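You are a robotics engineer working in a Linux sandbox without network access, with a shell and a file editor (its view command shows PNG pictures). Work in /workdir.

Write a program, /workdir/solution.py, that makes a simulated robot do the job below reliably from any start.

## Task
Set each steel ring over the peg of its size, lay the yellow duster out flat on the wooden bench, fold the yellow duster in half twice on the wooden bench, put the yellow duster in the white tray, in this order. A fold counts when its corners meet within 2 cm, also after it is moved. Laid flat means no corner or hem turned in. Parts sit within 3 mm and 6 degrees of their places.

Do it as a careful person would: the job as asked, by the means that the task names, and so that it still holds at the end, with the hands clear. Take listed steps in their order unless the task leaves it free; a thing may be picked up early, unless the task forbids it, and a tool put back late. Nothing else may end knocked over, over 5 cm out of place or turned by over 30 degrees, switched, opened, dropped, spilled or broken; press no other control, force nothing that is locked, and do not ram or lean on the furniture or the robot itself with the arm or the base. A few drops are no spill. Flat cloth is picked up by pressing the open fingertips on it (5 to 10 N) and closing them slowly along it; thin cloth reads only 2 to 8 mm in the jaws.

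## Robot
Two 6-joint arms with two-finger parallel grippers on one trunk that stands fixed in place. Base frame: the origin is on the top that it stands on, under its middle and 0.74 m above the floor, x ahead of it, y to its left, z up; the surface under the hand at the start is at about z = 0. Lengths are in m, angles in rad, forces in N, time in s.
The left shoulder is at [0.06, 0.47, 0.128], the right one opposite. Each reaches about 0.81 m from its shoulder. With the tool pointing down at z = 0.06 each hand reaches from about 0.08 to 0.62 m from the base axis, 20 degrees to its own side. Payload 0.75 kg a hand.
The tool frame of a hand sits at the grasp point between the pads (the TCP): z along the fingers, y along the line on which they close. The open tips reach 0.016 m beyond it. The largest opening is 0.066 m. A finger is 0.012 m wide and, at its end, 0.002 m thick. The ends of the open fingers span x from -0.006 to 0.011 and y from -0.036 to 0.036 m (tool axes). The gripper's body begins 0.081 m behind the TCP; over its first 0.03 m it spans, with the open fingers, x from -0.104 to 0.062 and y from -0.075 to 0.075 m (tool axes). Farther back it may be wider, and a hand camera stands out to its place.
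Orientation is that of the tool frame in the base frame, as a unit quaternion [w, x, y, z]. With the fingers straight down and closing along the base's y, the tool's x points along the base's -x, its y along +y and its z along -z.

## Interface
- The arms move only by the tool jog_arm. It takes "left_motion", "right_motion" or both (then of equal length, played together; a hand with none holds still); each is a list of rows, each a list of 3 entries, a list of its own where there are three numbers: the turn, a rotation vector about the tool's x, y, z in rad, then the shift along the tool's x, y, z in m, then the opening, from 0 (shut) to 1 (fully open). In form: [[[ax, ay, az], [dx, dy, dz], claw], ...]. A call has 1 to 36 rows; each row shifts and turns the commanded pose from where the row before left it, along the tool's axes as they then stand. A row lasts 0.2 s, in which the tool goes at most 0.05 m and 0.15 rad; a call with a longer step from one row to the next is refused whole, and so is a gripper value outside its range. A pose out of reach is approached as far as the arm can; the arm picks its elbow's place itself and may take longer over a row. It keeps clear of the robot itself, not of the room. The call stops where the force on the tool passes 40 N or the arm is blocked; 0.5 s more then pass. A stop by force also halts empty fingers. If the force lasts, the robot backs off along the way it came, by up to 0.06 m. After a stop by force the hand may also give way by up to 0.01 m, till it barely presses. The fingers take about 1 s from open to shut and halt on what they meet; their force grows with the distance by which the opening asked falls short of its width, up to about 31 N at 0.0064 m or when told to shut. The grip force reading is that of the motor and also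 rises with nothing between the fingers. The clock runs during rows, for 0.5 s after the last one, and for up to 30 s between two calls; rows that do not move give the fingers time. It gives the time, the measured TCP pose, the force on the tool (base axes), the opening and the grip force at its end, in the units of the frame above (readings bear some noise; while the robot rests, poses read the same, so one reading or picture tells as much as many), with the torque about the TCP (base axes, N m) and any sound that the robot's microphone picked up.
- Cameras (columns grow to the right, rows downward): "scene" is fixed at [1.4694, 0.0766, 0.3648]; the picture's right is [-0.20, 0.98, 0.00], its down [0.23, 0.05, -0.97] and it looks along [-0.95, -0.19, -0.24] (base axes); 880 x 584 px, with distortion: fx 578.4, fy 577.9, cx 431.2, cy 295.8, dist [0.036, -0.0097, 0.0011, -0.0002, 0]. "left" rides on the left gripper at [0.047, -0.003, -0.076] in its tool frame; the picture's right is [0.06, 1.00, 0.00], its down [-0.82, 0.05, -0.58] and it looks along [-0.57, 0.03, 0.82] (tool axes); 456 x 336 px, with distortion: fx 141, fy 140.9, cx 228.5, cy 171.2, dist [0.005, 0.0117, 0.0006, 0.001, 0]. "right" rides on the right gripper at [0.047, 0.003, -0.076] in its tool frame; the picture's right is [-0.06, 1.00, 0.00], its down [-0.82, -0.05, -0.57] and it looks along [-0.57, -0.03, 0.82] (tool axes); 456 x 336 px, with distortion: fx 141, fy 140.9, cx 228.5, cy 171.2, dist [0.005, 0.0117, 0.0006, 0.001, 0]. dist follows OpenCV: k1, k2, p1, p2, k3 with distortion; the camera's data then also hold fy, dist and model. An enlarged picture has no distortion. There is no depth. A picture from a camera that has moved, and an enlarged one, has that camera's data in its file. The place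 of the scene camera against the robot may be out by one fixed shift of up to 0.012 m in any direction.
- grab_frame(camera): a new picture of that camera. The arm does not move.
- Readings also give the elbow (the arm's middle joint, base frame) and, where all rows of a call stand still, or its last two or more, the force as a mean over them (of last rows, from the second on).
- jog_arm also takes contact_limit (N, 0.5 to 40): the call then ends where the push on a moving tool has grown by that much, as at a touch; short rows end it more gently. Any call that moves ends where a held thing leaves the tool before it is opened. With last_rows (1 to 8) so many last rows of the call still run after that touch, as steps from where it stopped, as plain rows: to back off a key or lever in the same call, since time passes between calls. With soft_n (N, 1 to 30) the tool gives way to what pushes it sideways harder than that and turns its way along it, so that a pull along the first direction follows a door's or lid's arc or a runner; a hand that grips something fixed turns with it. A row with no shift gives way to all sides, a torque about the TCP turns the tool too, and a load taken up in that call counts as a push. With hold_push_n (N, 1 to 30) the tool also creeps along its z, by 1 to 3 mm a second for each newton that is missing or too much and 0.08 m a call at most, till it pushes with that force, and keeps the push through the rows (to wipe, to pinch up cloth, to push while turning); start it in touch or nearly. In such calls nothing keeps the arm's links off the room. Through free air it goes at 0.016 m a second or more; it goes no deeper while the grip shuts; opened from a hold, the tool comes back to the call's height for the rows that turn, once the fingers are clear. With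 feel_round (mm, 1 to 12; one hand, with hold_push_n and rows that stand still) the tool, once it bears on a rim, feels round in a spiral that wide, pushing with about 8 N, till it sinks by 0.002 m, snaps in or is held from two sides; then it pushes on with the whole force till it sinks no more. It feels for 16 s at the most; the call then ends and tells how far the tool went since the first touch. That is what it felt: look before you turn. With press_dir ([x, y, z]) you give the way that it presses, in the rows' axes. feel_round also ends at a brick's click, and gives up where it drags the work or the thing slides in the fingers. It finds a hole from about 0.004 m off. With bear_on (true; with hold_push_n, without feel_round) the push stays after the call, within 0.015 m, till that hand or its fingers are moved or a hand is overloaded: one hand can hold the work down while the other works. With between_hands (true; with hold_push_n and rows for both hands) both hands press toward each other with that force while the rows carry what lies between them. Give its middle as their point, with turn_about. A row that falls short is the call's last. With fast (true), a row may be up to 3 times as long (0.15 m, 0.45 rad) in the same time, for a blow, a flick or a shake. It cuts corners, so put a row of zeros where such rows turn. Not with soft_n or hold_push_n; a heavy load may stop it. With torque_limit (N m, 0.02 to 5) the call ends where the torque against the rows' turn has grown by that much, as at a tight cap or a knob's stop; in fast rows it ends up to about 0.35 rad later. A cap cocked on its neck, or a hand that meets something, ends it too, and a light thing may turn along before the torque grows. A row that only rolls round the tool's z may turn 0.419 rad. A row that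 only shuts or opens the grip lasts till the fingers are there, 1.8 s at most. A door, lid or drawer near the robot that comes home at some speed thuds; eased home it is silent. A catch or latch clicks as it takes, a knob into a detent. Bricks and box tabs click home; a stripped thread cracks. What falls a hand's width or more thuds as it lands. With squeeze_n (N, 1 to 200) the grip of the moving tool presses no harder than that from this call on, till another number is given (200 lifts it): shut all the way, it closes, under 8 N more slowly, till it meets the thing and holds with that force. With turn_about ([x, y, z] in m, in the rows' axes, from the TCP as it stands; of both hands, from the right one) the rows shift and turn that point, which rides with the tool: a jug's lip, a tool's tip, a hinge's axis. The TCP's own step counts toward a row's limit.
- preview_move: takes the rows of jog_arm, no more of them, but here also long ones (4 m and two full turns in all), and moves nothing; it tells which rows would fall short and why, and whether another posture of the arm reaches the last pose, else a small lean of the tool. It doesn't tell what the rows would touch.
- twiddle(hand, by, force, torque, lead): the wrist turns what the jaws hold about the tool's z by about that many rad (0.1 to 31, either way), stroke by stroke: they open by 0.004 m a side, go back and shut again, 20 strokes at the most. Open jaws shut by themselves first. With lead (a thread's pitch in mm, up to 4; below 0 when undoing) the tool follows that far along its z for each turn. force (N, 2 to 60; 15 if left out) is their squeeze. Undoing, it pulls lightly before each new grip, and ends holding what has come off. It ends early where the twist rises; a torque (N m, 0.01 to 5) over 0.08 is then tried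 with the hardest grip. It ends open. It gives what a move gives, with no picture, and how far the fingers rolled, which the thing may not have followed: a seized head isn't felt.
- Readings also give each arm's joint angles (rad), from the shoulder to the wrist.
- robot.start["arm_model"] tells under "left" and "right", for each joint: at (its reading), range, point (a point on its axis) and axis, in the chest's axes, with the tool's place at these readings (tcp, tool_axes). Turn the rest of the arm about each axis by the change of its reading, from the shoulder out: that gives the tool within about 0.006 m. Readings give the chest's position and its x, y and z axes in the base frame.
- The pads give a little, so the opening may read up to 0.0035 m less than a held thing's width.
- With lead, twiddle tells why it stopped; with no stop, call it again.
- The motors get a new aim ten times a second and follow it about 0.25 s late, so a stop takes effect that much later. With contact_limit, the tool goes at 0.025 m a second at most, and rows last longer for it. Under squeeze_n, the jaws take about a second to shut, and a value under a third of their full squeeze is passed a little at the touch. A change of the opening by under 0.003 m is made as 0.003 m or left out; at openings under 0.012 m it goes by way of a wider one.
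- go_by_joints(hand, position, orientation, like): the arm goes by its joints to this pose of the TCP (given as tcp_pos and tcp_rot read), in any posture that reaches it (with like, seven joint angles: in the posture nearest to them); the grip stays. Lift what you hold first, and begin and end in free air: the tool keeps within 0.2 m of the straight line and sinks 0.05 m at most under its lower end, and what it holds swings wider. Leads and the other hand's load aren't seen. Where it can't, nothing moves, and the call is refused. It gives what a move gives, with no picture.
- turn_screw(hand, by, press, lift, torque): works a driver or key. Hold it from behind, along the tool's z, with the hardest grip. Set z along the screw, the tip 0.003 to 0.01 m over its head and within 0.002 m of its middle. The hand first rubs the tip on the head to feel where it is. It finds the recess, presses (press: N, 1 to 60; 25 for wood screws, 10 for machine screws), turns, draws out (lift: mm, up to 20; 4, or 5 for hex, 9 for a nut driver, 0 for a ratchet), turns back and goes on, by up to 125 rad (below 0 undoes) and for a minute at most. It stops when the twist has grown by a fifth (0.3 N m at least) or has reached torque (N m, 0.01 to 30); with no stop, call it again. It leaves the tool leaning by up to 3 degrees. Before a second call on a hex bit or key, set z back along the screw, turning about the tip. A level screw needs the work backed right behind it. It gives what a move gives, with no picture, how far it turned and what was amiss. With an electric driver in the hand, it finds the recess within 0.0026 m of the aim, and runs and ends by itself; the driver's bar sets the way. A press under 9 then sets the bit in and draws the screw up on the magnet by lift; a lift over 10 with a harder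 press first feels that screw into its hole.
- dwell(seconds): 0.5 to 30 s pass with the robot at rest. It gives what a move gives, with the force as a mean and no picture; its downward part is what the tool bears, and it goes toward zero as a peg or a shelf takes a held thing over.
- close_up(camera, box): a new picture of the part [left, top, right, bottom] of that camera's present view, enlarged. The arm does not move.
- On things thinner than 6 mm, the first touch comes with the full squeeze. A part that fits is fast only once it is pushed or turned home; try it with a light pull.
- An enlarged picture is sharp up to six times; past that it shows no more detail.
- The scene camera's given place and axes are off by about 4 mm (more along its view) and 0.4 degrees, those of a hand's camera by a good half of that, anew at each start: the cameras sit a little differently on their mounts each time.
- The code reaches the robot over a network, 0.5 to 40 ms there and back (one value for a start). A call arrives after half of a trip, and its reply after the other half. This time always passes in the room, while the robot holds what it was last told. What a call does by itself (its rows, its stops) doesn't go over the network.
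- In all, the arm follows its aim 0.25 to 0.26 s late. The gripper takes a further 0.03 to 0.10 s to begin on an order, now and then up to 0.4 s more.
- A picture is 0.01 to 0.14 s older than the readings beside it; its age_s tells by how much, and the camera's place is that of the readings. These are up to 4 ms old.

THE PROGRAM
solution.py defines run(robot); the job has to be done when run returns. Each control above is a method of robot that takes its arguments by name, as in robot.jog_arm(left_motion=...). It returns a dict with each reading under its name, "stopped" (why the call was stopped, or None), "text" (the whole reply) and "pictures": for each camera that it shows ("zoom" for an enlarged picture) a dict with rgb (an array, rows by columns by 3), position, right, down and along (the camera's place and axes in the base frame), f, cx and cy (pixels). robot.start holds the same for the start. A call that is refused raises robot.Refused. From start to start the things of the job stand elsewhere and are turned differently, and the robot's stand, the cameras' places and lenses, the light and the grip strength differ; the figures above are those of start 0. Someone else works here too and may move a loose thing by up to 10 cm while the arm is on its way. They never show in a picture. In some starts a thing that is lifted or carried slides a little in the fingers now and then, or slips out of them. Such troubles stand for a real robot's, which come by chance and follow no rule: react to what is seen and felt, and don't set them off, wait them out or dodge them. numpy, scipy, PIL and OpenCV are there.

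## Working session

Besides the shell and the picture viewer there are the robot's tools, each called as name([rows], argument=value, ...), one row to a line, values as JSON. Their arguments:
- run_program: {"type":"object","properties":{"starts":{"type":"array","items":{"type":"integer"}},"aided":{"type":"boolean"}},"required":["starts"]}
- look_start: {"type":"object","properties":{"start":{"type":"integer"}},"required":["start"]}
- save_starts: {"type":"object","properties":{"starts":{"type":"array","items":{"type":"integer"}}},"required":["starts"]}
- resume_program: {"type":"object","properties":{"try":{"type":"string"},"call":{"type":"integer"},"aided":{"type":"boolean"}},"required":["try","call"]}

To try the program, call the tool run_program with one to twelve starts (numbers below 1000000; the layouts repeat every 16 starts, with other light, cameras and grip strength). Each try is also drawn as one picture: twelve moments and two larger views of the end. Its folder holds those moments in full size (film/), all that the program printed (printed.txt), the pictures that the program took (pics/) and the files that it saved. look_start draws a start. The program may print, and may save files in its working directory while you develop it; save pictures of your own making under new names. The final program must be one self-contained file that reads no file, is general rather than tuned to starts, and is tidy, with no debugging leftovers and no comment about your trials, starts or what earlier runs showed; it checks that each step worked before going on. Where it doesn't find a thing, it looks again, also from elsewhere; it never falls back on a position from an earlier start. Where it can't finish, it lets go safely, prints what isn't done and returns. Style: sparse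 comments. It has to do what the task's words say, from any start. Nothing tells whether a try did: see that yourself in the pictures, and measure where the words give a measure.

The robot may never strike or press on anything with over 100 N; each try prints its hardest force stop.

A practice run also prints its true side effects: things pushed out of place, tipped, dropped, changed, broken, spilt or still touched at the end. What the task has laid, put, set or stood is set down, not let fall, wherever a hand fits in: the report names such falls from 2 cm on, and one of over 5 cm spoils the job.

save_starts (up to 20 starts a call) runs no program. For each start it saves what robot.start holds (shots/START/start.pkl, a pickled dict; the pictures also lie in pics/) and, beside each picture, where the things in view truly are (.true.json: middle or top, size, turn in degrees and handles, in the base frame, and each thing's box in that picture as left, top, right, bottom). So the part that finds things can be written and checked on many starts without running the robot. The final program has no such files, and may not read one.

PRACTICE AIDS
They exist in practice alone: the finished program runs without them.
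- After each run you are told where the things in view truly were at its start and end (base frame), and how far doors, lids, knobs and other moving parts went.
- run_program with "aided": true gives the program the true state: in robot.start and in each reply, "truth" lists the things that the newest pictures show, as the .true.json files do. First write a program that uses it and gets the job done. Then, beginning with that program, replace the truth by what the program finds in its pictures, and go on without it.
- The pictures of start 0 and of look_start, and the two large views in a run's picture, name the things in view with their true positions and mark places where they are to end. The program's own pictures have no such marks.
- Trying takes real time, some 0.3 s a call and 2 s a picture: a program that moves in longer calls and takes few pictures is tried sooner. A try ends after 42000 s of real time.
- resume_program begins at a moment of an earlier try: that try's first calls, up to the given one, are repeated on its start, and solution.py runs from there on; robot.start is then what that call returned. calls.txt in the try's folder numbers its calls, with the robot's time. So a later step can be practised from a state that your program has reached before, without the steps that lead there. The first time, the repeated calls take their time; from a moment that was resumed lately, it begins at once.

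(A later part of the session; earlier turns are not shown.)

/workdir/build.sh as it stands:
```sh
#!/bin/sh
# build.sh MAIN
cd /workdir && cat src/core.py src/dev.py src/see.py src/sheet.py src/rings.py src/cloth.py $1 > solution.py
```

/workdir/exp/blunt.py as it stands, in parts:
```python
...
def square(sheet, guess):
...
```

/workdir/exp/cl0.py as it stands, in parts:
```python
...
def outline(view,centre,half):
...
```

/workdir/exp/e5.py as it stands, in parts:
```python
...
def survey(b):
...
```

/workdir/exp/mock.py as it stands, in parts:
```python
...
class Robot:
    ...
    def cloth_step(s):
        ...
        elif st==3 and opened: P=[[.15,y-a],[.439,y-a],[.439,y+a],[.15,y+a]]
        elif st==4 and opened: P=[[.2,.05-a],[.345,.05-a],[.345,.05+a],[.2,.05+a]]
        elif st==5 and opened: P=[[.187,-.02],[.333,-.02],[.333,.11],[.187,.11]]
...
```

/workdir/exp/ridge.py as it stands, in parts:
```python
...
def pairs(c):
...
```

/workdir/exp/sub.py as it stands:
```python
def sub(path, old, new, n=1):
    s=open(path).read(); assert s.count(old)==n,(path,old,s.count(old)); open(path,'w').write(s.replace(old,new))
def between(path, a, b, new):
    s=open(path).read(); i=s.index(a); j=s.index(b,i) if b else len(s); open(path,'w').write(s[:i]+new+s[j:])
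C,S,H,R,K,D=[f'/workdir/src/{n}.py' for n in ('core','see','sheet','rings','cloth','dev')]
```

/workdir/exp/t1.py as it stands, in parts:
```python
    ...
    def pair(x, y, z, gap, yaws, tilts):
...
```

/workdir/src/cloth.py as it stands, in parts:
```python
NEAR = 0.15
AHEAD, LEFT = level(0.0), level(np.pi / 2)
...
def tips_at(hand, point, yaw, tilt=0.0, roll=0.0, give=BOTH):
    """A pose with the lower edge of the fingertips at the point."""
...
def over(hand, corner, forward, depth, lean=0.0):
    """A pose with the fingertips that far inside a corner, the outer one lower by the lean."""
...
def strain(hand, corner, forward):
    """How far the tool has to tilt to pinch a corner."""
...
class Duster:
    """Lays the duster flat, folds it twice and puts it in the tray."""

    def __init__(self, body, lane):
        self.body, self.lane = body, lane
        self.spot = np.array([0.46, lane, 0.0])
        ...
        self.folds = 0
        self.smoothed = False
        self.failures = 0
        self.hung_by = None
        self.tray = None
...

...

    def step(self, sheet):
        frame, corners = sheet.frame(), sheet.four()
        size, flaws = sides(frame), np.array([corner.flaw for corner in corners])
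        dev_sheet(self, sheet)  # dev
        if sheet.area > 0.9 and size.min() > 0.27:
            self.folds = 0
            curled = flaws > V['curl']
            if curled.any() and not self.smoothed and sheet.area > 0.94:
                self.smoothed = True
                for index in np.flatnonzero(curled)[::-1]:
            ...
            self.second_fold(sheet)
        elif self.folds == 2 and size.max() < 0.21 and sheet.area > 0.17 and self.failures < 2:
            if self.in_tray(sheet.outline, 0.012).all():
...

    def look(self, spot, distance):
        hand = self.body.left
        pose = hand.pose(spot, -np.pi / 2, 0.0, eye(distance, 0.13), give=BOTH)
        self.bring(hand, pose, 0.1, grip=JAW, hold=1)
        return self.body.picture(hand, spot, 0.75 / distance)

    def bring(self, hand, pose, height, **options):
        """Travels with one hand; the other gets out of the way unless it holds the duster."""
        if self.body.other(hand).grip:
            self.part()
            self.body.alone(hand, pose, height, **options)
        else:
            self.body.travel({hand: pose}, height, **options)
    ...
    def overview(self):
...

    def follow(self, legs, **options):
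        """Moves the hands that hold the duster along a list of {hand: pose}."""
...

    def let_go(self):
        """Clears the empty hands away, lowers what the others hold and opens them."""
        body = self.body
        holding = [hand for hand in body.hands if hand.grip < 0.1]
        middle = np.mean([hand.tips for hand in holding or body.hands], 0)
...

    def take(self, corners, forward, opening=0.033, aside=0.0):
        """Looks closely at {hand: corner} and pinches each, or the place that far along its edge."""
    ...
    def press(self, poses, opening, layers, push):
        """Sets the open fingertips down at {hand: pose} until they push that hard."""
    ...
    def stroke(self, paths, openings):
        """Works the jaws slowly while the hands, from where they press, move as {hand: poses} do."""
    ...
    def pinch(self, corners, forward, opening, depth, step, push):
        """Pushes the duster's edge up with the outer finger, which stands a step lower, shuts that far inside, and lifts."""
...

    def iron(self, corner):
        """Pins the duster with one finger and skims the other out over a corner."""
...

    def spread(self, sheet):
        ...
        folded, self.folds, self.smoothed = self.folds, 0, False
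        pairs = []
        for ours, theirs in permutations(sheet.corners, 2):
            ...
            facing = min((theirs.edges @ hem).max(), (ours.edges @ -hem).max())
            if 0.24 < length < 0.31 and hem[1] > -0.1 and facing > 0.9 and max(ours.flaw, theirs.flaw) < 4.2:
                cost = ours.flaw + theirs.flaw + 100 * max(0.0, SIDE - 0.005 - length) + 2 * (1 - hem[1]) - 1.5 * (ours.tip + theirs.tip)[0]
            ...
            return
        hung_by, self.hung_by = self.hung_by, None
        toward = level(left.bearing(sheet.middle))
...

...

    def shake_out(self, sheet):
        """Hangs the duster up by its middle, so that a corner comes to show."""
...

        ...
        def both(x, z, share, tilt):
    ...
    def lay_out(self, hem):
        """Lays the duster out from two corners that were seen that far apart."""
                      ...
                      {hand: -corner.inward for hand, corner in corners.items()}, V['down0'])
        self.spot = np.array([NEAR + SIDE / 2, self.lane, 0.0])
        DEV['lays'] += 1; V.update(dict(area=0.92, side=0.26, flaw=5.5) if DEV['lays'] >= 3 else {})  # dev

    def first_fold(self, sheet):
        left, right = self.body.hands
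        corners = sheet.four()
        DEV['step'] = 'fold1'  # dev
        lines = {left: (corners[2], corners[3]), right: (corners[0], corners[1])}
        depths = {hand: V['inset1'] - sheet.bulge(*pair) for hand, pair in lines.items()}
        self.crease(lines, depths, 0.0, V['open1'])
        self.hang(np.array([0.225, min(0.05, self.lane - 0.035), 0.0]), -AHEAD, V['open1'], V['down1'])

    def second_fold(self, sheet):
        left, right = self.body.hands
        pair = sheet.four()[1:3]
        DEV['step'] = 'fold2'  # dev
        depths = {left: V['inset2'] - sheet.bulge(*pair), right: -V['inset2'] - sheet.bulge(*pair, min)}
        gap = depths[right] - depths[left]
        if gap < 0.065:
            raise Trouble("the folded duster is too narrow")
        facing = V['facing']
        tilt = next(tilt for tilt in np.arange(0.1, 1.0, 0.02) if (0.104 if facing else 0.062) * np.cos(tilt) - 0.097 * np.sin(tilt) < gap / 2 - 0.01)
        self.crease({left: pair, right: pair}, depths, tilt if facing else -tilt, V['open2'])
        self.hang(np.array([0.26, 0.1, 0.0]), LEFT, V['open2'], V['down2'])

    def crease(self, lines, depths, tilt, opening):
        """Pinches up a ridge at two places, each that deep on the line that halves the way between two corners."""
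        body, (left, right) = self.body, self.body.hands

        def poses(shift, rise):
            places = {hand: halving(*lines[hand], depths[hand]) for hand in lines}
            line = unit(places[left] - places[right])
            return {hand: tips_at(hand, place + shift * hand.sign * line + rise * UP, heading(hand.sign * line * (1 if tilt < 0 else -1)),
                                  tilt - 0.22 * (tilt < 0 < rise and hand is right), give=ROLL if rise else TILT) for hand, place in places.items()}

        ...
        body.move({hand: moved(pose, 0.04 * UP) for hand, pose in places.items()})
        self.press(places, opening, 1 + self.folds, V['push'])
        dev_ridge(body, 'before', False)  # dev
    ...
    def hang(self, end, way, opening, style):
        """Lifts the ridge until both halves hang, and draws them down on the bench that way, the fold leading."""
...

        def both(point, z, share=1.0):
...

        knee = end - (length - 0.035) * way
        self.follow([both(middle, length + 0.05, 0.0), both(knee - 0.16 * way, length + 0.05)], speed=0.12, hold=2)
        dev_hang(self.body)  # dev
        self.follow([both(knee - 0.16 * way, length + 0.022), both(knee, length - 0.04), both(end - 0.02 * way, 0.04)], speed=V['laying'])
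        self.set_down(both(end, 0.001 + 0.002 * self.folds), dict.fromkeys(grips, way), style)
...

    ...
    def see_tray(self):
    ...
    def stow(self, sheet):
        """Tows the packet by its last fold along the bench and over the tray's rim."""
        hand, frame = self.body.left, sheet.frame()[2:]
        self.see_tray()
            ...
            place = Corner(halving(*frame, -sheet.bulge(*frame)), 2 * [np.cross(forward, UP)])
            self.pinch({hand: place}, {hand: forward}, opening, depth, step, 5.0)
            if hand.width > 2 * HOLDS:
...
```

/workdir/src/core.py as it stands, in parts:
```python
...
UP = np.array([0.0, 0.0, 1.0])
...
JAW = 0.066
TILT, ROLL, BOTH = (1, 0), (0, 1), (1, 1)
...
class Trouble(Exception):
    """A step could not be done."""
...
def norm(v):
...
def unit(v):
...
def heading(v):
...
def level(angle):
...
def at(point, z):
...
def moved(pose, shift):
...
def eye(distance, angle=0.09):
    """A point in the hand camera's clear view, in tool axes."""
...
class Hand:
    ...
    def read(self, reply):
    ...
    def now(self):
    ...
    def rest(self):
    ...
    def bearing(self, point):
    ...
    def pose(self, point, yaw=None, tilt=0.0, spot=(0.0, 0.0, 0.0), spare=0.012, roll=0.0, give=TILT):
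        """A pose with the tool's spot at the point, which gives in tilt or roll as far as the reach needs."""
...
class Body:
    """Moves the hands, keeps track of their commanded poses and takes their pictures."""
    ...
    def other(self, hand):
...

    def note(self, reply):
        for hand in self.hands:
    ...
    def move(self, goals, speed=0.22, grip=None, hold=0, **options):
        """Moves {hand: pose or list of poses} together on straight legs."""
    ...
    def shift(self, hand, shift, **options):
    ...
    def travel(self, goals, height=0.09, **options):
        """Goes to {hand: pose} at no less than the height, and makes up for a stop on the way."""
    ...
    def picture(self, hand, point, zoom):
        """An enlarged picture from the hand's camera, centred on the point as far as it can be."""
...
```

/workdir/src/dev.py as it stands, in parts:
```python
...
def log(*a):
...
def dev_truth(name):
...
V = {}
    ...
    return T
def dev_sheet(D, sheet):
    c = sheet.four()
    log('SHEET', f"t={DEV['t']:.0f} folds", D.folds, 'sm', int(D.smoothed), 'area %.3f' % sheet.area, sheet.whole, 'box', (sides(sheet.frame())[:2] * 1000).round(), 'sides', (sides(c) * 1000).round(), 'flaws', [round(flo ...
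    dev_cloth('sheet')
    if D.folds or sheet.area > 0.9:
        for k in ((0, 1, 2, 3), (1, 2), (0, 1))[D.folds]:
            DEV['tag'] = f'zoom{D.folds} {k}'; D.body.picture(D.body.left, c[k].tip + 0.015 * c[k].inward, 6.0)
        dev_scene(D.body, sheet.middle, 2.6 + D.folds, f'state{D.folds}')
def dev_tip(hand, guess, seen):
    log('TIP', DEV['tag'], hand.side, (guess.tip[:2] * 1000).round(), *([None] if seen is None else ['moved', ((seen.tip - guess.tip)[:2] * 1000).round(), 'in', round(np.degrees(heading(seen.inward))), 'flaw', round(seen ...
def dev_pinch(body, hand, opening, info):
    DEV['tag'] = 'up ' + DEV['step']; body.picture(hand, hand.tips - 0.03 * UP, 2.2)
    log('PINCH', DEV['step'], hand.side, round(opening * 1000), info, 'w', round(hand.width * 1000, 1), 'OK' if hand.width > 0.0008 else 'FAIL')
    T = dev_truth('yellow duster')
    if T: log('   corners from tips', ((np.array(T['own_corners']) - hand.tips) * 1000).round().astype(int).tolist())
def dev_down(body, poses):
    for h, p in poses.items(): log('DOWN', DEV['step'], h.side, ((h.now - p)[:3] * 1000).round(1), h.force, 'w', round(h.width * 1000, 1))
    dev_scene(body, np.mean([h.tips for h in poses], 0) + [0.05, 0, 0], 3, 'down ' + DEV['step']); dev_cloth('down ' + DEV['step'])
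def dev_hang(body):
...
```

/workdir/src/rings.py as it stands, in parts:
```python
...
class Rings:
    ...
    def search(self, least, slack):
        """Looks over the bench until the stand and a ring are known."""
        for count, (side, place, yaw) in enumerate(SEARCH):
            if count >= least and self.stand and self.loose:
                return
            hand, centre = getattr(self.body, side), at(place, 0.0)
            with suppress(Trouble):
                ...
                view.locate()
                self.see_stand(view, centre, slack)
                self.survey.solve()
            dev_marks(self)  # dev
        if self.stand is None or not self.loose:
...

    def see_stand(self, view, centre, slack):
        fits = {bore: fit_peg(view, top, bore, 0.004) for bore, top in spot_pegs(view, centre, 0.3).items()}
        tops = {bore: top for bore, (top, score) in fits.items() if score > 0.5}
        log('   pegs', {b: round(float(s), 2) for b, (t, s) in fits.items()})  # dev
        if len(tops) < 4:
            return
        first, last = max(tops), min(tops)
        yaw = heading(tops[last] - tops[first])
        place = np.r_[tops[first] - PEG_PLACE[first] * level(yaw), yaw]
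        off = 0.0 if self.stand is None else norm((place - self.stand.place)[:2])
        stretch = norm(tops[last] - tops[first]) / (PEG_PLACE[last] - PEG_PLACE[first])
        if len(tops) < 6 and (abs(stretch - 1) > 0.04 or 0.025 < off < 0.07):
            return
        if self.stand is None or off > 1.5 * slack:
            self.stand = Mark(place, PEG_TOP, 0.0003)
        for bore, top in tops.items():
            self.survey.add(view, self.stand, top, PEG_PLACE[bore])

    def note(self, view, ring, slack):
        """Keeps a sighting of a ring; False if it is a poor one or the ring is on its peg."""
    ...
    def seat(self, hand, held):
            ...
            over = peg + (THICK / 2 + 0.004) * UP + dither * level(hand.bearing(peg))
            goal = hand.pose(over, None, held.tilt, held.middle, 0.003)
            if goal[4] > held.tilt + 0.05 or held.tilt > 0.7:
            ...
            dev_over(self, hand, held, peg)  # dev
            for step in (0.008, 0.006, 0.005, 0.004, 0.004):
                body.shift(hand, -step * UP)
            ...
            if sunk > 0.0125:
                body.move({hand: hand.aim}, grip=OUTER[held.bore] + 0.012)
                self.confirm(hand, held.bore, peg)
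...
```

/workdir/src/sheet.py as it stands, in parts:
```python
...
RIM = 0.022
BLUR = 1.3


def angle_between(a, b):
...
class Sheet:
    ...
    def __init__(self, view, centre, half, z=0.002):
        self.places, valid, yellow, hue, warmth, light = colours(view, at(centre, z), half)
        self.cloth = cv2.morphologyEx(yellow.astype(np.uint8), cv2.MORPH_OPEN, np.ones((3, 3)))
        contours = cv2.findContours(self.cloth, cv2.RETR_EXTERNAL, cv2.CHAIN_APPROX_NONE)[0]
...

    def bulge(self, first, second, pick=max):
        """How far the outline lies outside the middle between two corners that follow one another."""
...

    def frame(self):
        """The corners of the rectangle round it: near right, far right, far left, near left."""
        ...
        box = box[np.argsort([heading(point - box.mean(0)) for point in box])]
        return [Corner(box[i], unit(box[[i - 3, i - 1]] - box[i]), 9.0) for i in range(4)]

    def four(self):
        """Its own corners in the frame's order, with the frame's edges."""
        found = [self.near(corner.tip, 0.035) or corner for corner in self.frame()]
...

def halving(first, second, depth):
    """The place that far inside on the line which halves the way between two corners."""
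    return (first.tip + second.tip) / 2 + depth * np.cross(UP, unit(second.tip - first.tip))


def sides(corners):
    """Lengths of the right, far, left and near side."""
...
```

View /tmp/a.png

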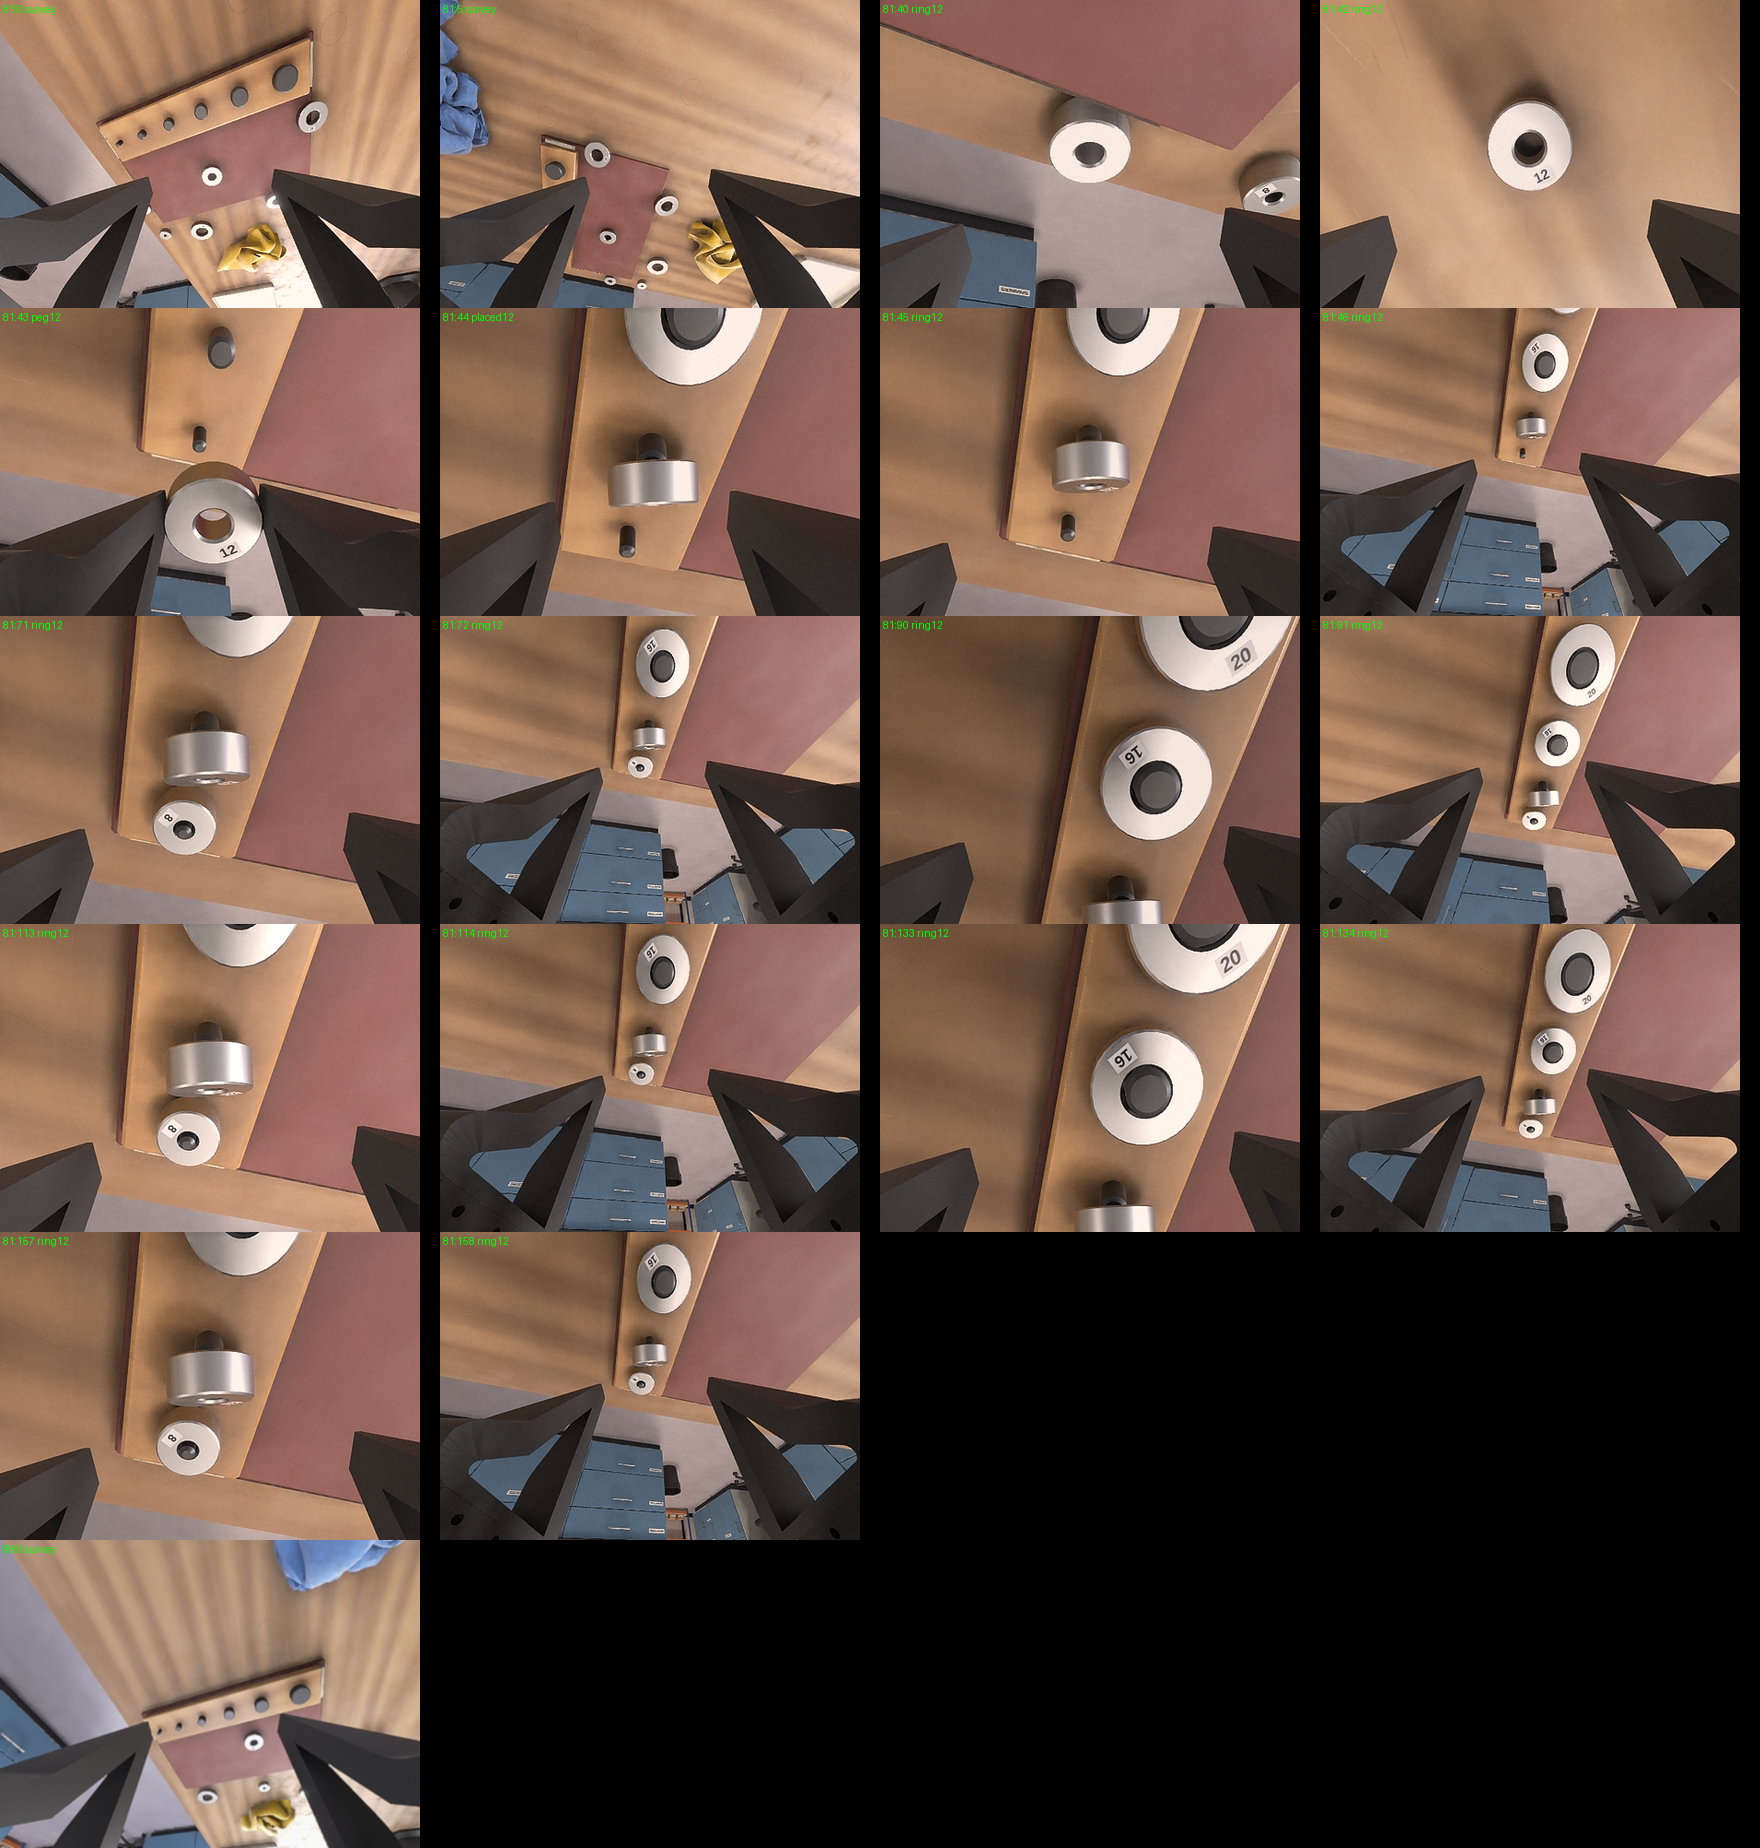

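```bash
cd /workdir; cat > exp/sunk.py <<'E'
import sys,re,numpy as np
rows=[]
for run in sys.argv[1:]:
    if run.endswith('89'): continue
    cur=None
    for l in open(run+'/log.txt'):
        if l.startswith('  [') and ' R ' in l: w=float(re.findall(r' w ([\d.]+)',l)[-1])
        if l.startswith('OVER'): cur=dict(run=run[-6:],bore=int(l.split()[1]),over=np.array(re.search(r'\[(.*?)\]',l).group(1).split(),float),s=[],w=[w],ok=None); rows.append(cur)
        if 'sunk [' in l and cur: cur['s'].append(np.array(re.search(r'\[(.*?)\]',l).group(1).split(),float)); cur['w'].append(w)
        if l.startswith('PLACED') and cur and 'true' in l: t=np.array(re.search(r'true \[(.*?)\]',l).group(1).split(),float); cur['ok']=t[2]<-8; cur=None
d=np.array([np.hypot(*r['s'][0][:2]) for r in rows]); print(len(rows),'first-step drift pct',np.percentile(d,[50,75,90,95,100]).round(1),'sunk1',np.percentile([-r['s'][0][2] for r in rows],[5,50,95]).round(1))
good=[r for r in rows if r['ok']]; print('good: final sunk',np.percentile([-r['s'][-1][2] for r in good],[0,5,50]).round(1),'width change',np.percentile([r['w'][-1]-r['w'][0] for r in good],[0,2,50]).round(1))
for r,x in zip(rows,d):
    if not r['ok'] or x>2.3: print(r['run'],r['bore'],r['ok'],r['over'][:2],[s[:3].round(1).tolist() for s in r['s'][:2]],round(r['s'][-1][2],1),round(r['w'][-1]-r['w'][0],1))
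E
python3 exp/sunk.py runs/023_start* runs/025_start* runs/022_start*
```

```text
229 first-step drift pct [0.6 1.1 1.4 1.7 3.7] sunk1 [3.1 6.8 9.1]
good: final sunk [13.4 15.6 18.1] width change [-2.1 -0.4  0. ]
tart64 8 None [0.7 0. ] [[0.4, 0.1, -4.7], [0.1, 0.2, -7.3]] -7.4 0.0
tart69 8 None [ 3.7 -2. ] [[0.1, 1.6, -2.0], [1.5, 1.7, -3.6]] -3.7 -0.4
tart69 8 None [ 0.7 -1. ] [[0.6, 0.2, -3.9], [0.3, 0.3, -5.9]] -5.9 0.0
tart70 12 None [0.2 0. ] [[0.7, 0.2, -3.0], [1.1, 0.4, -5.5]] -5.8 0.0
tart70 24 None [0.9 1. ] [[1.3, 1.0, -7.1], [1.2, 0.9, -7.6]] -8.2 0.0
tart70 8 None [2.7 0. ] [[1.1, 0.3, -5.1], [1.3, 0.4, -6.4]] -6.7 0.0
tart72 12 None [-0.8  1. ] [[0.6, 1.3, -4.6], [0.9, 1.4, -5.2]] -6.0 0.0
tart73 16 None [1.7 1. ] [[0.8, 0.6, -5.4], [0.5, 0.6, -5.7]] -5.7 0.0
tart73 8 None [1.7 1. ] [[0.5, 0.3, -7.4], [0.4, 0.3, -7.5]] -7.7 -1.3
tart74 24 False [2.9 2. ] [[0.8, 2.0, -6.0], [0.5, 0.8, -12.1]] -12.9 -0.3
tart75 8 None [2.7 0. ] [[0.1, 0.1, -6.0], [0.9, 0.2, -8.0]] -8.3 -1.2
tart75 20 None [1.3 1. ] [[0.6, 0.5, -7.0], [0.8, 0.6, -8.3]] -8.3 0.3
tart78 8 None [1.7 1. ] [[-0.2, 1.4, -6.9], [0.4, 0.5, -7.5]] -8.0 0.0
tart78 8 None [-2.3 -1. ] [[1.1, 1.0, -3.2], [1.5, 1.1, -7.3]] -7.5 0.0
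tart78 8 None [0.7 0. ] [[-0.4, 0.6, -7.4], [-0.2, 0.2, -7.8]] -7.8 0.0
tart78 8 None [2.7 1. ] [[0.7, 0.5, -4.1], [0.6, 0.8, -6.4]] -6.5 0.0
tart81 12 False [1.2 0. ] [[3.5, 1.3, -2.7], [4.7, 1.8, -4.3]] -12.8 -2.1
tart82 16 None [1.7 0. ] [[-0.0, -0.4, -4.9], [-0.3, -0.5, -6.6]] -7.0 0.0
tart82 8 None [ 1.7 -1. ] [[0.1, -0.3, -6.4], [0.5, -0.2, -6.8]] -6.8 0.0
tart85 8 True [-2.3 -2. ] [[2.7, 2.2, -6.2], [2.6, 2.3, -12.5]] -13.5 -0.2
tart85 16 None [1.7 1. ] [[1.0, 0.9, -2.0], [0.9, 0.9, -4.8]] -9.1 -1.9
tart85 16 None [1.7 0. ] [[0.7, 0.8, -6.0], [1.1, 0.9, -6.4]] -6.4 0.0
tart85 16 None [ 2.7 -1. ] [[-0.7, -0.2, -6.6], [-0.5, 0.0, -6.8]] -6.8 0.0
tart85 20 None [1.3 0. ] [[1.1, -0.2, -5.9], [1.4, 0.1, -7.0]] -7.0 -0.3
tart86 24 None [1.9 1. ] [[-1.0, 1.3, -7.9], [-0.9, 0.7, -10.6]] -11.3 0.3
tart86 24 None [-1.1  0. ] [[0.4, 1.5, -8.1], [0.9, 1.3, -11.4]] -11.6 0.0
tart86 24 None [0.9 0. ] [[-0.9, 2.4, -7.0], [0.2, 2.2, -9.9]] -11.8 0.0
tart87 8 None [-0.3  0. ] [[0.3, 1.1, -0.5], [0.2, -0.2, -5.3]] -5.5 0.0
tart87 16 None [0.7 1. ] [[0.5, 2.1, -5.2], [2.0, 1.0, -8.3]] -12.1 -0.6
tart88 16 None [1.7 0. ] [[0.4, 1.2, -5.8], [0.3, 1.1, -6.1]] -6.1 0.0
tart93 20 None [-0.7  3. ] [[0.2, 3.4, -4.3], [1.7, 4.0, -4.4]] -4.4 0.0
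tart93 8 None [-0.3  0. ] [[-1.1, -0.0, 0.0], [-0.3, 0.3, -5.7]] -6.5 0.0
tart93 12 None [1.2 2. ] [[-0.7, 1.1, -5.9], [0.3, 0.9, -6.4]] -7.0 0.0
tart93 12 None [1.2 2. ] [[1.5, -0.1, -3.3], [1.6, -1.3, -4.2]] -4.7 0.2
tart48 8 None [0.7 0. ] [[0.4, 0.1, -6.7], [0.5, 0.2, -7.2]] -7.2 0.0
tart53 8 None [1.7 3. ] [[-0.3, 2.0, -5.3], [-0.0, 0.3, -6.6]] -6.6 0.0
tart54 8 None [1.7 0. ] [[-0.2, 0.1, -6.5], [0.6, 0.7, -6.7]] -6.9 0.0
tart57 16 None [1.7 1. ] [[0.5, 1.3, -1.1], [-0.1, 0.9, -4.4]] -4.6 0.0
tart57 16 None [1.7 2. ] [[0.6, -0.5, -2.4], [0.8, -0.5, -5.4]] -5.8 0.0
tart57 16 None [1.7 0. ] [[0.4, 0.3, -4.1], [0.3, 0.2, -4.2]] -4.2 0.0
tart62 30 None [4. 1.] [[1.1, 0.7, -5.8], [0.8, 0.5, -8.5]] -9.9 0.0
tart63 16 None [1.7 1. ] [[-0.7, 0.9, -6.0], [-0.5, 0.6, -6.4]] -8.1 0.0
```

```bash
cd /workdir; cp src/cloth.py src/cloth_v4.py; cat > /tmp/e.py <<'E'
exec(open('/workdir/exp/sub.py').read())
# rings
between(R,'''        for count, (side, place, yaw) in enumerate(SEARCH):''','''            hand, centre''','''        looks = list(SEARCH)
        for count, (side, place, yaw) in enumerate(looks):
            if count >= least + len(looks) - len(SEARCH) and self.stand and self.loose:
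                return
''')
sub(R,'''                self.see_stand(view, centre, slack)
                self.survey.solve()
''','''                pegs = self.see_stand(view, centre, slack)
                self.survey.solve()
                if pegs and self.stand is None and len(looks) < len(SEARCH) + 3:
                    looks.insert(count + 1, ("right", np.mean(pegs, 0), 1.3))
''')
between(R,'''    def see_stand(''','''    def note(''','''    def see_stand(self, view, centre, slack):
        """Keeps a sighting of the row of pegs if it is plain which is which; gives the tops that showed."""
        fits = {bore: fit_peg(view, top, bore, 0.004) for bore, top in spot_pegs(view, centre, 0.3).items()}
        tops = {bore: top for bore, (top, score) in fits.items() if score > 0.5}
        log('   pegs', {b: round(float(s), 2) for b, (t, s) in fits.items()})  # dev
        if len(tops) >= 4:
            first, last = max(tops), min(tops)
            yaw = heading(tops[last] - tops[first])
            place = np.r_[tops[first] - PEG_PLACE[first] * level(yaw), yaw]
            off = np.inf if self.stand is None else norm((place - self.stand.place)[:2])
            whole = len(tops) >= 5 and (first, last) == (BORES[0], BORES[-1])
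            if whole and off > 1.5 * slack:
                self.stand = Mark(place, PEG_TOP, 0.0003)
            if whole or off < min(0.025, 1.5 * slack):
                for bore, top in tops.items():
                    self.survey.add(view, self.stand, top, PEG_PLACE[bore])
        return list(tops.values())

''')
sub(R,'''        body = self.body
        for dither in (0.0, -0.0012, 0.0012):''','''        body, drift = self.body, np.zeros(3)
        for dither in (0.0, -0.0012, 0.0012):''')
sub(R,"goal = hand.pose(over, None, held.tilt, held.middle, 0.003)","goal = hand.pose(over - drift, None, held.tilt, held.middle, 0.003)")
between(R,'''            for step in (0.008, 0.006''','''                body.move({hand: hand.aim}, grip=OUTER[held.bore] + 0.012)''','''            width = hand.width
            for step in (0.008, 0.006, 0.005, 0.004, 0.004):
                body.shift(hand, -step * UP)
                sunk, astray = goal[2] - hand.now[2], at(hand.now - goal, 0.0)
                log('   sunk', (hand.now - goal) * 1000)  # dev
                if sunk < 0.005 and norm(astray - drift) > 0.003:
                    drift = 0.6 * astray
                    break
                if sunk > 0.0155 or hand.force[2] > 11:
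                    break
            if sunk > (0.0132 if hand.width > width - 0.0015 else 0.015):
''')
# sheet
sub(H,'''        self.places, valid, yellow, hue, warmth, light = colours(view, at(centre, z), half)
        self.cloth''','''        self.view, self.z = view, z
        self.places, valid, yellow, hue, warmth, light = colours(view, at(centre, z), half)
        self.cloth''')
between(H,'''    def bulge(self''','''    def frame(''','''    def square(self, guess):
        """The place near a guess where two straight edges would meet; its flaw is how many millimetres the tip falls short."""
        tip, shown = guess.tip, self.outline[self.value(self.hidden, self.outline) == 0]
        for band in (0.03, 0.015, 0.008):
            for along, aside in (guess.edges, guess.edges[::-1]):
                runs, depths = (shown - tip) @ along, (shown - tip) @ aside
                near = (abs(runs - 0.05) < 0.025) & (abs(depths) < band)
                if near.sum() < 15:
                    return None
                tip = tip + np.median(depths[near]) * aside
        return Corner(tip, guess.edges, 1000 * min((shown[norm(shown - tip) < 0.06] - tip) @ guess.inward, default=0.06))

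    def squared(self):
        return [self.square(corner) or corner for corner in self.frame()]

    def hem(self, side):
        """How far the outline lies inside one of the four sides, from near one end of it to near the other."""
        first, second = np.roll(self.squared(), -side)[:2]
        along = unit(second.tip - first.tip)
        runs, depths = (self.outline - first.tip) @ along, (self.outline - first.tip) @ np.cross(UP, along)
        return np.array([min(depths[abs(runs - run) < 0.004], default=0.0) for run in np.linspace(0.03, norm(second.tip - first.tip) - 0.03, 21)])

''')
between(H,'''
    def four(self):''','''

def halving''','')
sub(H,'''unit(box[[i - 3, i - 1]] - box[i]), 9.0) for i in range(4)]''','''unit(box[[i - 3, i - 1]] - box[i]), 99.0) for i in range(4)]''')
# cloth
sub(K,'''    def __init__(self, body, lane):
        self.body, self.lane = body, lane''','''    def __init__(self, body, survey, lane):
        self.body, self.survey, self.lane = body, survey, lane''')
sub(K,"        self.smoothed = False\n","        self.smoothed = False\n        self.lays = 0\n")
between(K,'''    def step(self, sheet):''','''        elif self.folds == 2 and''','''    def step(self, sheet):
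        size = sides(sheet.frame())
        dev_sheet(self, sheet)  # dev
        if sheet.area > 0.9 and size.min() > 0.27 and self.failures < 2:
            self.folds = 0
            self.smooth(sheet)
        elif self.folds == 1 and size[0] < 0.19 and size[1] < 0.33 and sheet.area > 0.36 and self.failures < 2:
            self.second_fold(sheet)
''')
sub(K,'''    def look(self, spot, distance):''','''    def smooth(self, sheet):
        """Irons blunt corners, turns the duster over if they stay blunt, and folds it once it lies flat."""
        left, right = self.body.hands
        corners = self.measure(sheet)
        slack = max(0, self.lays - V['lays'])
        blunt = [index for index, corner in enumerate(corners) if corner.flaw > V['blunt'] + 2 * slack]
        straight = (sheet.area > 0.955 - 0.01 * slack and sides(corners).min() > 0.279 - 0.003 * slack
                    and max(sheet.hem(side).max() for side in range(4)) < 0.009 + 0.002 * slack)
        if blunt and not self.smoothed:
            self.smoothed = True
            for index in blunt:
                self.iron((right, left)[index // 2], corners[index])
        elif not straight:
            self.spread(sheet)
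        elif blunt:
            self.lay_again(corners[2], corners[1])
        else:
            self.first_fold(sheet, corners)

    def look(self, spot, distance):''')
sub(K,'''    def follow(self, legs''','''    def inspect(self, guesses):
        """Looks straight down on {hand: corner}; gives (hand, sheet, corner) for each that shows."""
        body, found = self.body, []
        body.travel({hand: hand.pose(guess.tip, -hand.sign * np.pi / 2, spot=eye(0.2, 0.05), give=BOTH)
                     for hand, guess in guesses.items()}, grip=JAW, hold=1)
        for hand, guess in guesses.items():
            DEV['tag'] = f'inspect{self.folds}'  # dev
            centre = guess.tip + 0.03 * guess.inward
            sheet = Sheet(body.picture(hand, centre, 2.0), centre, 0.1, 0.002 + 0.002 * self.folds)
            found.append((hand, sheet, sheet.square(guess)))
        return [sighting for sighting in found if sighting[2]]

    def measure(self, sheet):
        """The four corners by a close look at each; the two views of them also tell the arms' errors."""
        left, right = self.body.hands
        rough, marks, flaws = sheet.squared(), {}, {}
        for indices in ({right: 1, left: 2}, {right: 0, left: 3}):
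            for hand, close, corner in self.inspect({hand: rough[index] for hand, index in indices.items()}):
                index = indices[hand]
                marks[index], flaws[index] = Mark(np.r_[at(corner.tip, sheet.z), 0.0], sheet.z, 0.001), corner.flaw
                self.survey.add(close.view, marks[index], at(corner.tip, sheet.z))
                if rough[index].flaw < 99:
                    self.survey.add(sheet.view, marks[index], at(rough[index].tip, sheet.z))
        self.survey.solve()
        corners = [Corner(marks[index].place, guess.edges, flaws[index]) if index in marks else Corner(guess.tip, guess.edges, 99.0)
                   for index, guess in enumerate(rough)]
        dev_measure(self, sheet, rough, corners)  # dev
        return corners

    def follow(self, legs''')
between(K,'''    def iron(self, corner):''','''        pairs = []''','''    def iron(self, hand, corner):
        """Pins the duster with one finger, skims the other out over a corner and presses its tip flat."""
        DEV['step'] = 'iron'  # dev
        steps = [(width, -V['skim']) for width in np.linspace(0.012, 0.055, 7)]
        for width in V['tamps']:
            steps += 2 * [(width, -V['skim'])] + V['dwell'] * [(width, V['tamp'])]
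        path = [over(hand, corner, level(hand.bearing(corner.tip)), 0.068 - width / 2, lean) for width, lean in steps]
        self.bring(hand, moved(path[0], 0.04 * UP), 0.07, grip=steps[0][0])
        self.press({hand: path[0]}, steps[0][0], 1, 5.0)
        self.stroke({hand: path}, [width for width, lean in steps])
        log('IRON', hand.side, (corner.tip[:2] * 1000).round(), round(corner.flaw), DEV['info'][hand], hand.force, 'roll', round(hand.now[5], 3), round(path[-1][5], 3))  # dev
        dev_tamp(self.body, hand, corner)  # dev
        self.body.shift(hand, 0.05 * UP, speed=0.1)

    def spread(self, sheet):
        left, right = self.body.hands
        folded, self.folds = self.folds, 0
''')
between(K,'''            if 0.24 < length < 0.31''','''        hung_by, self''','''            if 0.24 < length < 0.31 and hem[1] > -0.1 and facing > 0.9 and max(ours.flaw, theirs.flaw) < 4.8:
                cost = ours.flaw + theirs.flaw + 100 * max(0.0, SIDE - 0.005 - length) + 2 * (1 - hem[1]) - 4 * (ours.tip + theirs.tip)[0]
                if max(strain(left, ours, -hem), strain(right, theirs, hem)) < 0.6:
                    pairs.append((cost, ours, theirs))
        if pairs and self.failures < 2 and not folded:
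            self.lay_again(*min(pairs, key=lambda pair: pair[0])[1:])
            return
''')
sub(K,'''    def shake_out(self''','''    def lay_again(self, ours, theirs):
        left, right = self.body.hands
        hem = unit(ours.tip - theirs.tip)
        DEV['step'] = 'pair'  # dev
        seen = self.take({left: ours, right: theirs}, {left: -hem, right: hem})
        self.lay_out(norm(seen[left].tip - seen[right].tip))

    def shake_out(self''')
between(K,'''        self.spot = np.array([NEAR + SIDE / 2''','''        self.press(places, opening''','''        self.spot = np.array([NEAR + SIDE / 2, self.lane, 0.0])
        self.lays, self.smoothed = self.lays + 1, False
        for hand, sheet, corner in self.inspect(corners)[::-1]:
            dev_cloth('laid')  # dev
            self.iron(hand, corner)

    def first_fold(self, sheet, corners):
        left, right = self.body.hands
        DEV['step'] = 'fold1'  # dev
        self.crease({left: halving(sheet, corners, 2), right: halving(sheet, corners, 0)}, V['open1'])
        self.hang(np.array([0.18, 0.045, 0.0]), -AHEAD, V['open1'], V['down1'])

    def second_fold(self, sheet):
        left, right = self.body.hands
        corners = self.measure(sheet)
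        DEV['step'] = 'fold2'  # dev
        if max(corner.flaw for corner in corners) >= 99:
            raise Trouble("a corner of the duster is not where it was")
        self.crease({left: halving(sheet, corners, 1), right: halving(sheet, corners, 3)}, V['open2'])
        self.hang(np.array([0.26, 0.1, 0.0]), LEFT, V['open2'], V['down2'])

    def crease(self, places, opening):
        """Pinches up a ridge at {hand: place}. Close together, the hands stand back to back and lean apart."""
        body, (left, right) = self.body, self.body.hands
        line = places[left] - places[right]
        if norm(line) < 0.065:
            raise Trouble("the folded duster is too narrow")
        close = norm(line) < 0.23
        tilt = next(tilt for tilt in np.arange(0.1 * close, 1.0, 0.02) if 0.062 * np.cos(tilt) - 0.097 * np.sin(tilt) < norm(line) / 2 - 0.01)
        places = {hand: tips_at(hand, place, heading(hand.sign * (line if close else -line)), -tilt, give=TILT) for hand, place in places.items()}
        if close:
            body.travel({hand: np.r_[hand.rest[:3], pose[3:]] for hand, pose in places.items()})
        body.travel({hand: moved(pose, 0.04 * UP) for hand, pose in places.items()}, grip=opening)
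''')
sub(K,'''both(knee - 0.16 * way, length + 0.05)]''','''both(knee - 0.14 * way, length + 0.05)]''')
sub(K,'''[both(knee - 0.16 * way, length + 0.022), both(knee, length - 0.04)''','''[both(knee - 0.14 * way, length + 0.018), both(knee, length - 0.035)''')
between(H,'''def halving(first''','''def sides(''','''def halving(sheet, corners, side, depth=INSET):
    """The place that far inside the middle of the right, far, left or near side."""
    first, second = corners[side].tip, corners[side - 3].tip
    return (first + second) / 2 + (depth + sheet.hem(side)[10]) * np.cross(UP, unit(second - first))


''')
sub(H,"BLUR = 1.3\n","BLUR = 1.3\nINSET = 0.02\n")
between(K,'''        hand, frame = self.body.left, sheet.frame()[2:]''','''            self.pinch({hand: place}''','''        hand = self.body.left
        self.see_tray()
        DEV['step'] = 'stow'  # dev
        for opening, depth, step in (V['stow'], (0.044, 0.038, 0.0027), (0.048, 0.042, 0.002)):
            frame = sheet.squared()
            spot, forward = halving(sheet, frame, 2, 0.0), unit(frame[2].tip - frame[3].tip)
            self.bring(hand, hand.pose(spot, heading(forward), spot=eye(0.26, 0.1), give=BOTH), 0.1, grip=JAW, hold=1)
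            DEV['tag'] = 'take stow'  # dev
            close = Sheet(self.body.picture(hand, spot, 1.7), spot, 0.22, 0.005)
            place = Corner(halving(close, close.squared(), 2, 0.0), 2 * [np.cross(forward, UP)])
''')
between(D,'''def dev_sheet(''','''def dev_tip(''','''def dev_sheet(D, sheet):
    c = sheet.squared()
    log('SHEET', f"t={DEV['t']:.0f} folds", D.folds, 'sm', int(D.smoothed), 'area %.3f' % sheet.area, sheet.whole, 'box', (sides(sheet.frame())[:2] * 1000).round(), 'sides', (sides(c) * 1000).round(), 'blunt', [round(float(k.flaw)) for k in c], 'all', [(int(k.tip[0] * 1000), int(k.tip[1] * 1000), round(float(k.flaw), 1)) for k in sheet.corners])
    dev_cloth('sheet')
    if D.folds == 2:
        for k in (0, 1): DEV['tag'] = f'zoom{D.folds} {k}'; D.body.picture(D.body.left, c[k].tip + 0.015 * c[k].inward, 6.0)
    if D.folds or sheet.area > 0.9: dev_scene(D.body, sheet.middle, 2.6 + D.folds, f'state{D.folds}')
def dev_measure(D, sheet, rough, c):
    T = dev_truth('yellow duster'); P = np.array([k.tip for k in c]); extra = []
    if T and not D.folds:
        o = np.array(T['own_corners']); o = o[[norm(o - p).argmin() for p in P]]; d = (P - o)[:, :2]
        extra = ['own', [int(norm(np.array(T['own_corners']) - p).argmin()) for p in P], 'z', (o[:, 2] * 1000).round().astype(int).tolist(), 'err', (d * 1000).round().astype(int).tolist()]
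    log('MEASURE', D.folds, 'blunt', [round(float(k.flaw)) for k in c], 'sides', (sides(c) * 1000).round().astype(int).tolist(), 'dents', [round(sheet.hem(s).max() * 1000) for s in range(4)],
        'moved', ((P - [k.tip for k in rough])[:, :2] * 1000).round().astype(int).tolist(), *extra)
def dev_tamp(body, hand, corner):
    DEV['tag'] = 'tamp'; body.picture(hand, corner.tip + 0.01 * corner.inward, 2.0); T = dev_truth('yellow duster')
    if T: o = np.array(T['own_corners']); k = norm(o - corner.tip).argmin(); log('TAMP own', k, 'z', round(o[k, 2] * 1000))
''')
E
python3 /tmp/e.py && cat > exp/m1.py <<'E'


ORDER = [97, 105, 96, 98, 99, 100, 101, 102, 103, 104, 106, 109]
def variant(i):
    V.update(blunt=7.5, lays=3, skim=0.035, tamp=(0.05, 0.08)[i // 6 % 2], down0='topple',
             tamps=((0.058, 0.063), (0.061,), (0.056, 0.061, 0.066))[i % 3], dwell=(3, 14, 3)[i % 3],
             open1=(0.046, 0.043)[i % 2], push=(6.5, 8.5)[i // 3 % 2], pace=0.004, laying=0.12,
             down1=('long', 'topple')[i // 2 % 2], open2=(0.046, 0.05)[i // 4 % 2], down2=('plain', 'topple')[(i + i // 6) % 2],
             stow=((0.034, 0.01, 0.005), (0.04, 0.02, 0.004))[(i + i // 4) % 2], down3=('plain', 'topple', 'long')[i % 3])
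    log('V', V)
def run(robot):
    body = Body(robot); DEV['truth'] = robot.start.get('truth'); DEV['limit'] = 100 * 60; i = ORDER.index(START) if START in ORDER else 0
    rings = Rings(body)
    try:
        DEV['simlimit'] = 420
        try: rings.run()
        except Exception: log(traceback.format_exc()); print(traceback.format_exc()[-150:])
        DEV['simlimit'] = 1e9
        log('SEATED', rings.seated, DEV['t'], 'OFF', None if dev_peg(30) is None or rings.stand is None else rings.stand.place[:3] - dev_peg(30))
        duster = Duster(body, rings.survey, rings.stand.place[1] + 0.385 if rings.stand else 0.085)
        for cycle in range(5):
            variant(i + 7 * cycle); duster.done = False; duster.lays = 0
            if cycle: duster.spread(duster.overview())
            duster.run(); log('DONE', duster.done, DEV['t'])
            if time.time() - _T0 > 82 * 60 or DEV.get('once'): break
    except SystemExit: pass
    except Exception: log(traceback.format_exc()); print(traceback.format_exc()[-150:])
E
sed -i 's/P=\[\[.2,.05-a\],\[.345,.05-a\],\[.345,.05+a\],\[.2,.05+a\]\]/P=[[.18,.045-a],[.325,.045-a],[.325,.045+a],[.18,.045+a]]/' exp/mock.py
./build.sh exp/m1.py; python3 exp/mock.py 97 105 2>&1 | tail; grep -hE "^(SHEET|MEASURE|TROUBLE|IRON|DONE|SEATED|Trace|  File|[A-Za-z]*Error)" /tmp/mock/000_start105/log.txt | cut -c1-200 | head -30
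```

```text
97 time 366 calls 347 pics 115 cpu 17 rings 6 cloth state 7
105 time 346 calls 328 pics 114 cpu 17 rings 6 cloth state 7
SEATED {8, 12, 16, 20, 24, 30} 128.60000000000014 OFF [0.0001 0.0007 0.    ]
SHEET t=132 folds 0 sm 0 area 0.169 True box [118. 149.] sides [111. 124. 114. 129.] blunt [-5, 12, 6, -6] all [(472, 109, 1.2), (543, 190, 1.7), (492, 280, 0.7), (382, 229, 1.2)]
SHEET t=199 folds 0 sm 0 area 0.573 True box [211. 286.] sides [206. 266. 188. 224.] blunt [5, -6, -7, 13] all [(148, 84, 0.8), (360, 40, 1.3), (358, 328, 1.2), (179, 285, 1.9)]
IRON right [151.  42.] 1 off [-0. -0.  1.] roll 0/35 tilt 0.00 F 12.0 [ 0.  0. 12.] roll -0.05 -0.05
IRON left [149. 329.] 1 off [ 0.  -0.   1.7] roll 0/-35 tilt 0.00 F 12.0 [ 0.  0. 12.] roll 0.05 0.05
SHEET t=250 folds 0 sm 0 area 1.000 True box [292. 290.] sides [290. 289. 289. 289.] blunt [1, 1, 1, 1] all [(149, 40, 0.8), (439, 40, 0.7), (438, 329, 0.3), (149, 329, 0.4)]
MEASURE 0 blunt [1, 2, 1, 1] sides [290, 289, 288, 288] dents [0, 1, 0, 0] moved [[1, 1], [0, -1], [0, 0], [1, 0]] own [1, 0, 2, 1] z [1, 1, 3, 1] err [[-260, -156], [-46, -69], [5, 92], [-260, 132]]
SHEET t=278 folds 1 sm 0 area 0.499 True box [147. 288.] sides [146. 288. 144. 288.] blunt [1, 2, 1, 1] all [(179, -99, 0.8), (325, -99, 0.7), (324, 189, 0.2), (180, 189, 0.2)]
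MEASURE 1 blunt [1, 1, 1, 1] sides [145, 288, 145, 288] dents [0, 1, 0, 0] moved [[-1, 0], [-1, 0], [0, 0], [-1, 0]]
SHEET t=315 folds 2 sm 0 area 0.222 True box [145. 128.] sides [145. 128. 145. 128.] blunt [1, 1, 1, 2] all [(186, -18, 0.1), (331, -18, 0.1), (331, 109, 0.1), (187, 109, 0.2)]
SHEET t=346 folds 2 sm 0 area 0.241 True box [142. 142.] sides [142. 142. 142. 142.] blunt [1, 1, 1, 1] all [(524, 397, 4.6), (666, 397, 4.4), (666, 538, 4.4), (524, 538, 4.3)]
DONE True 346.19999999999976
```

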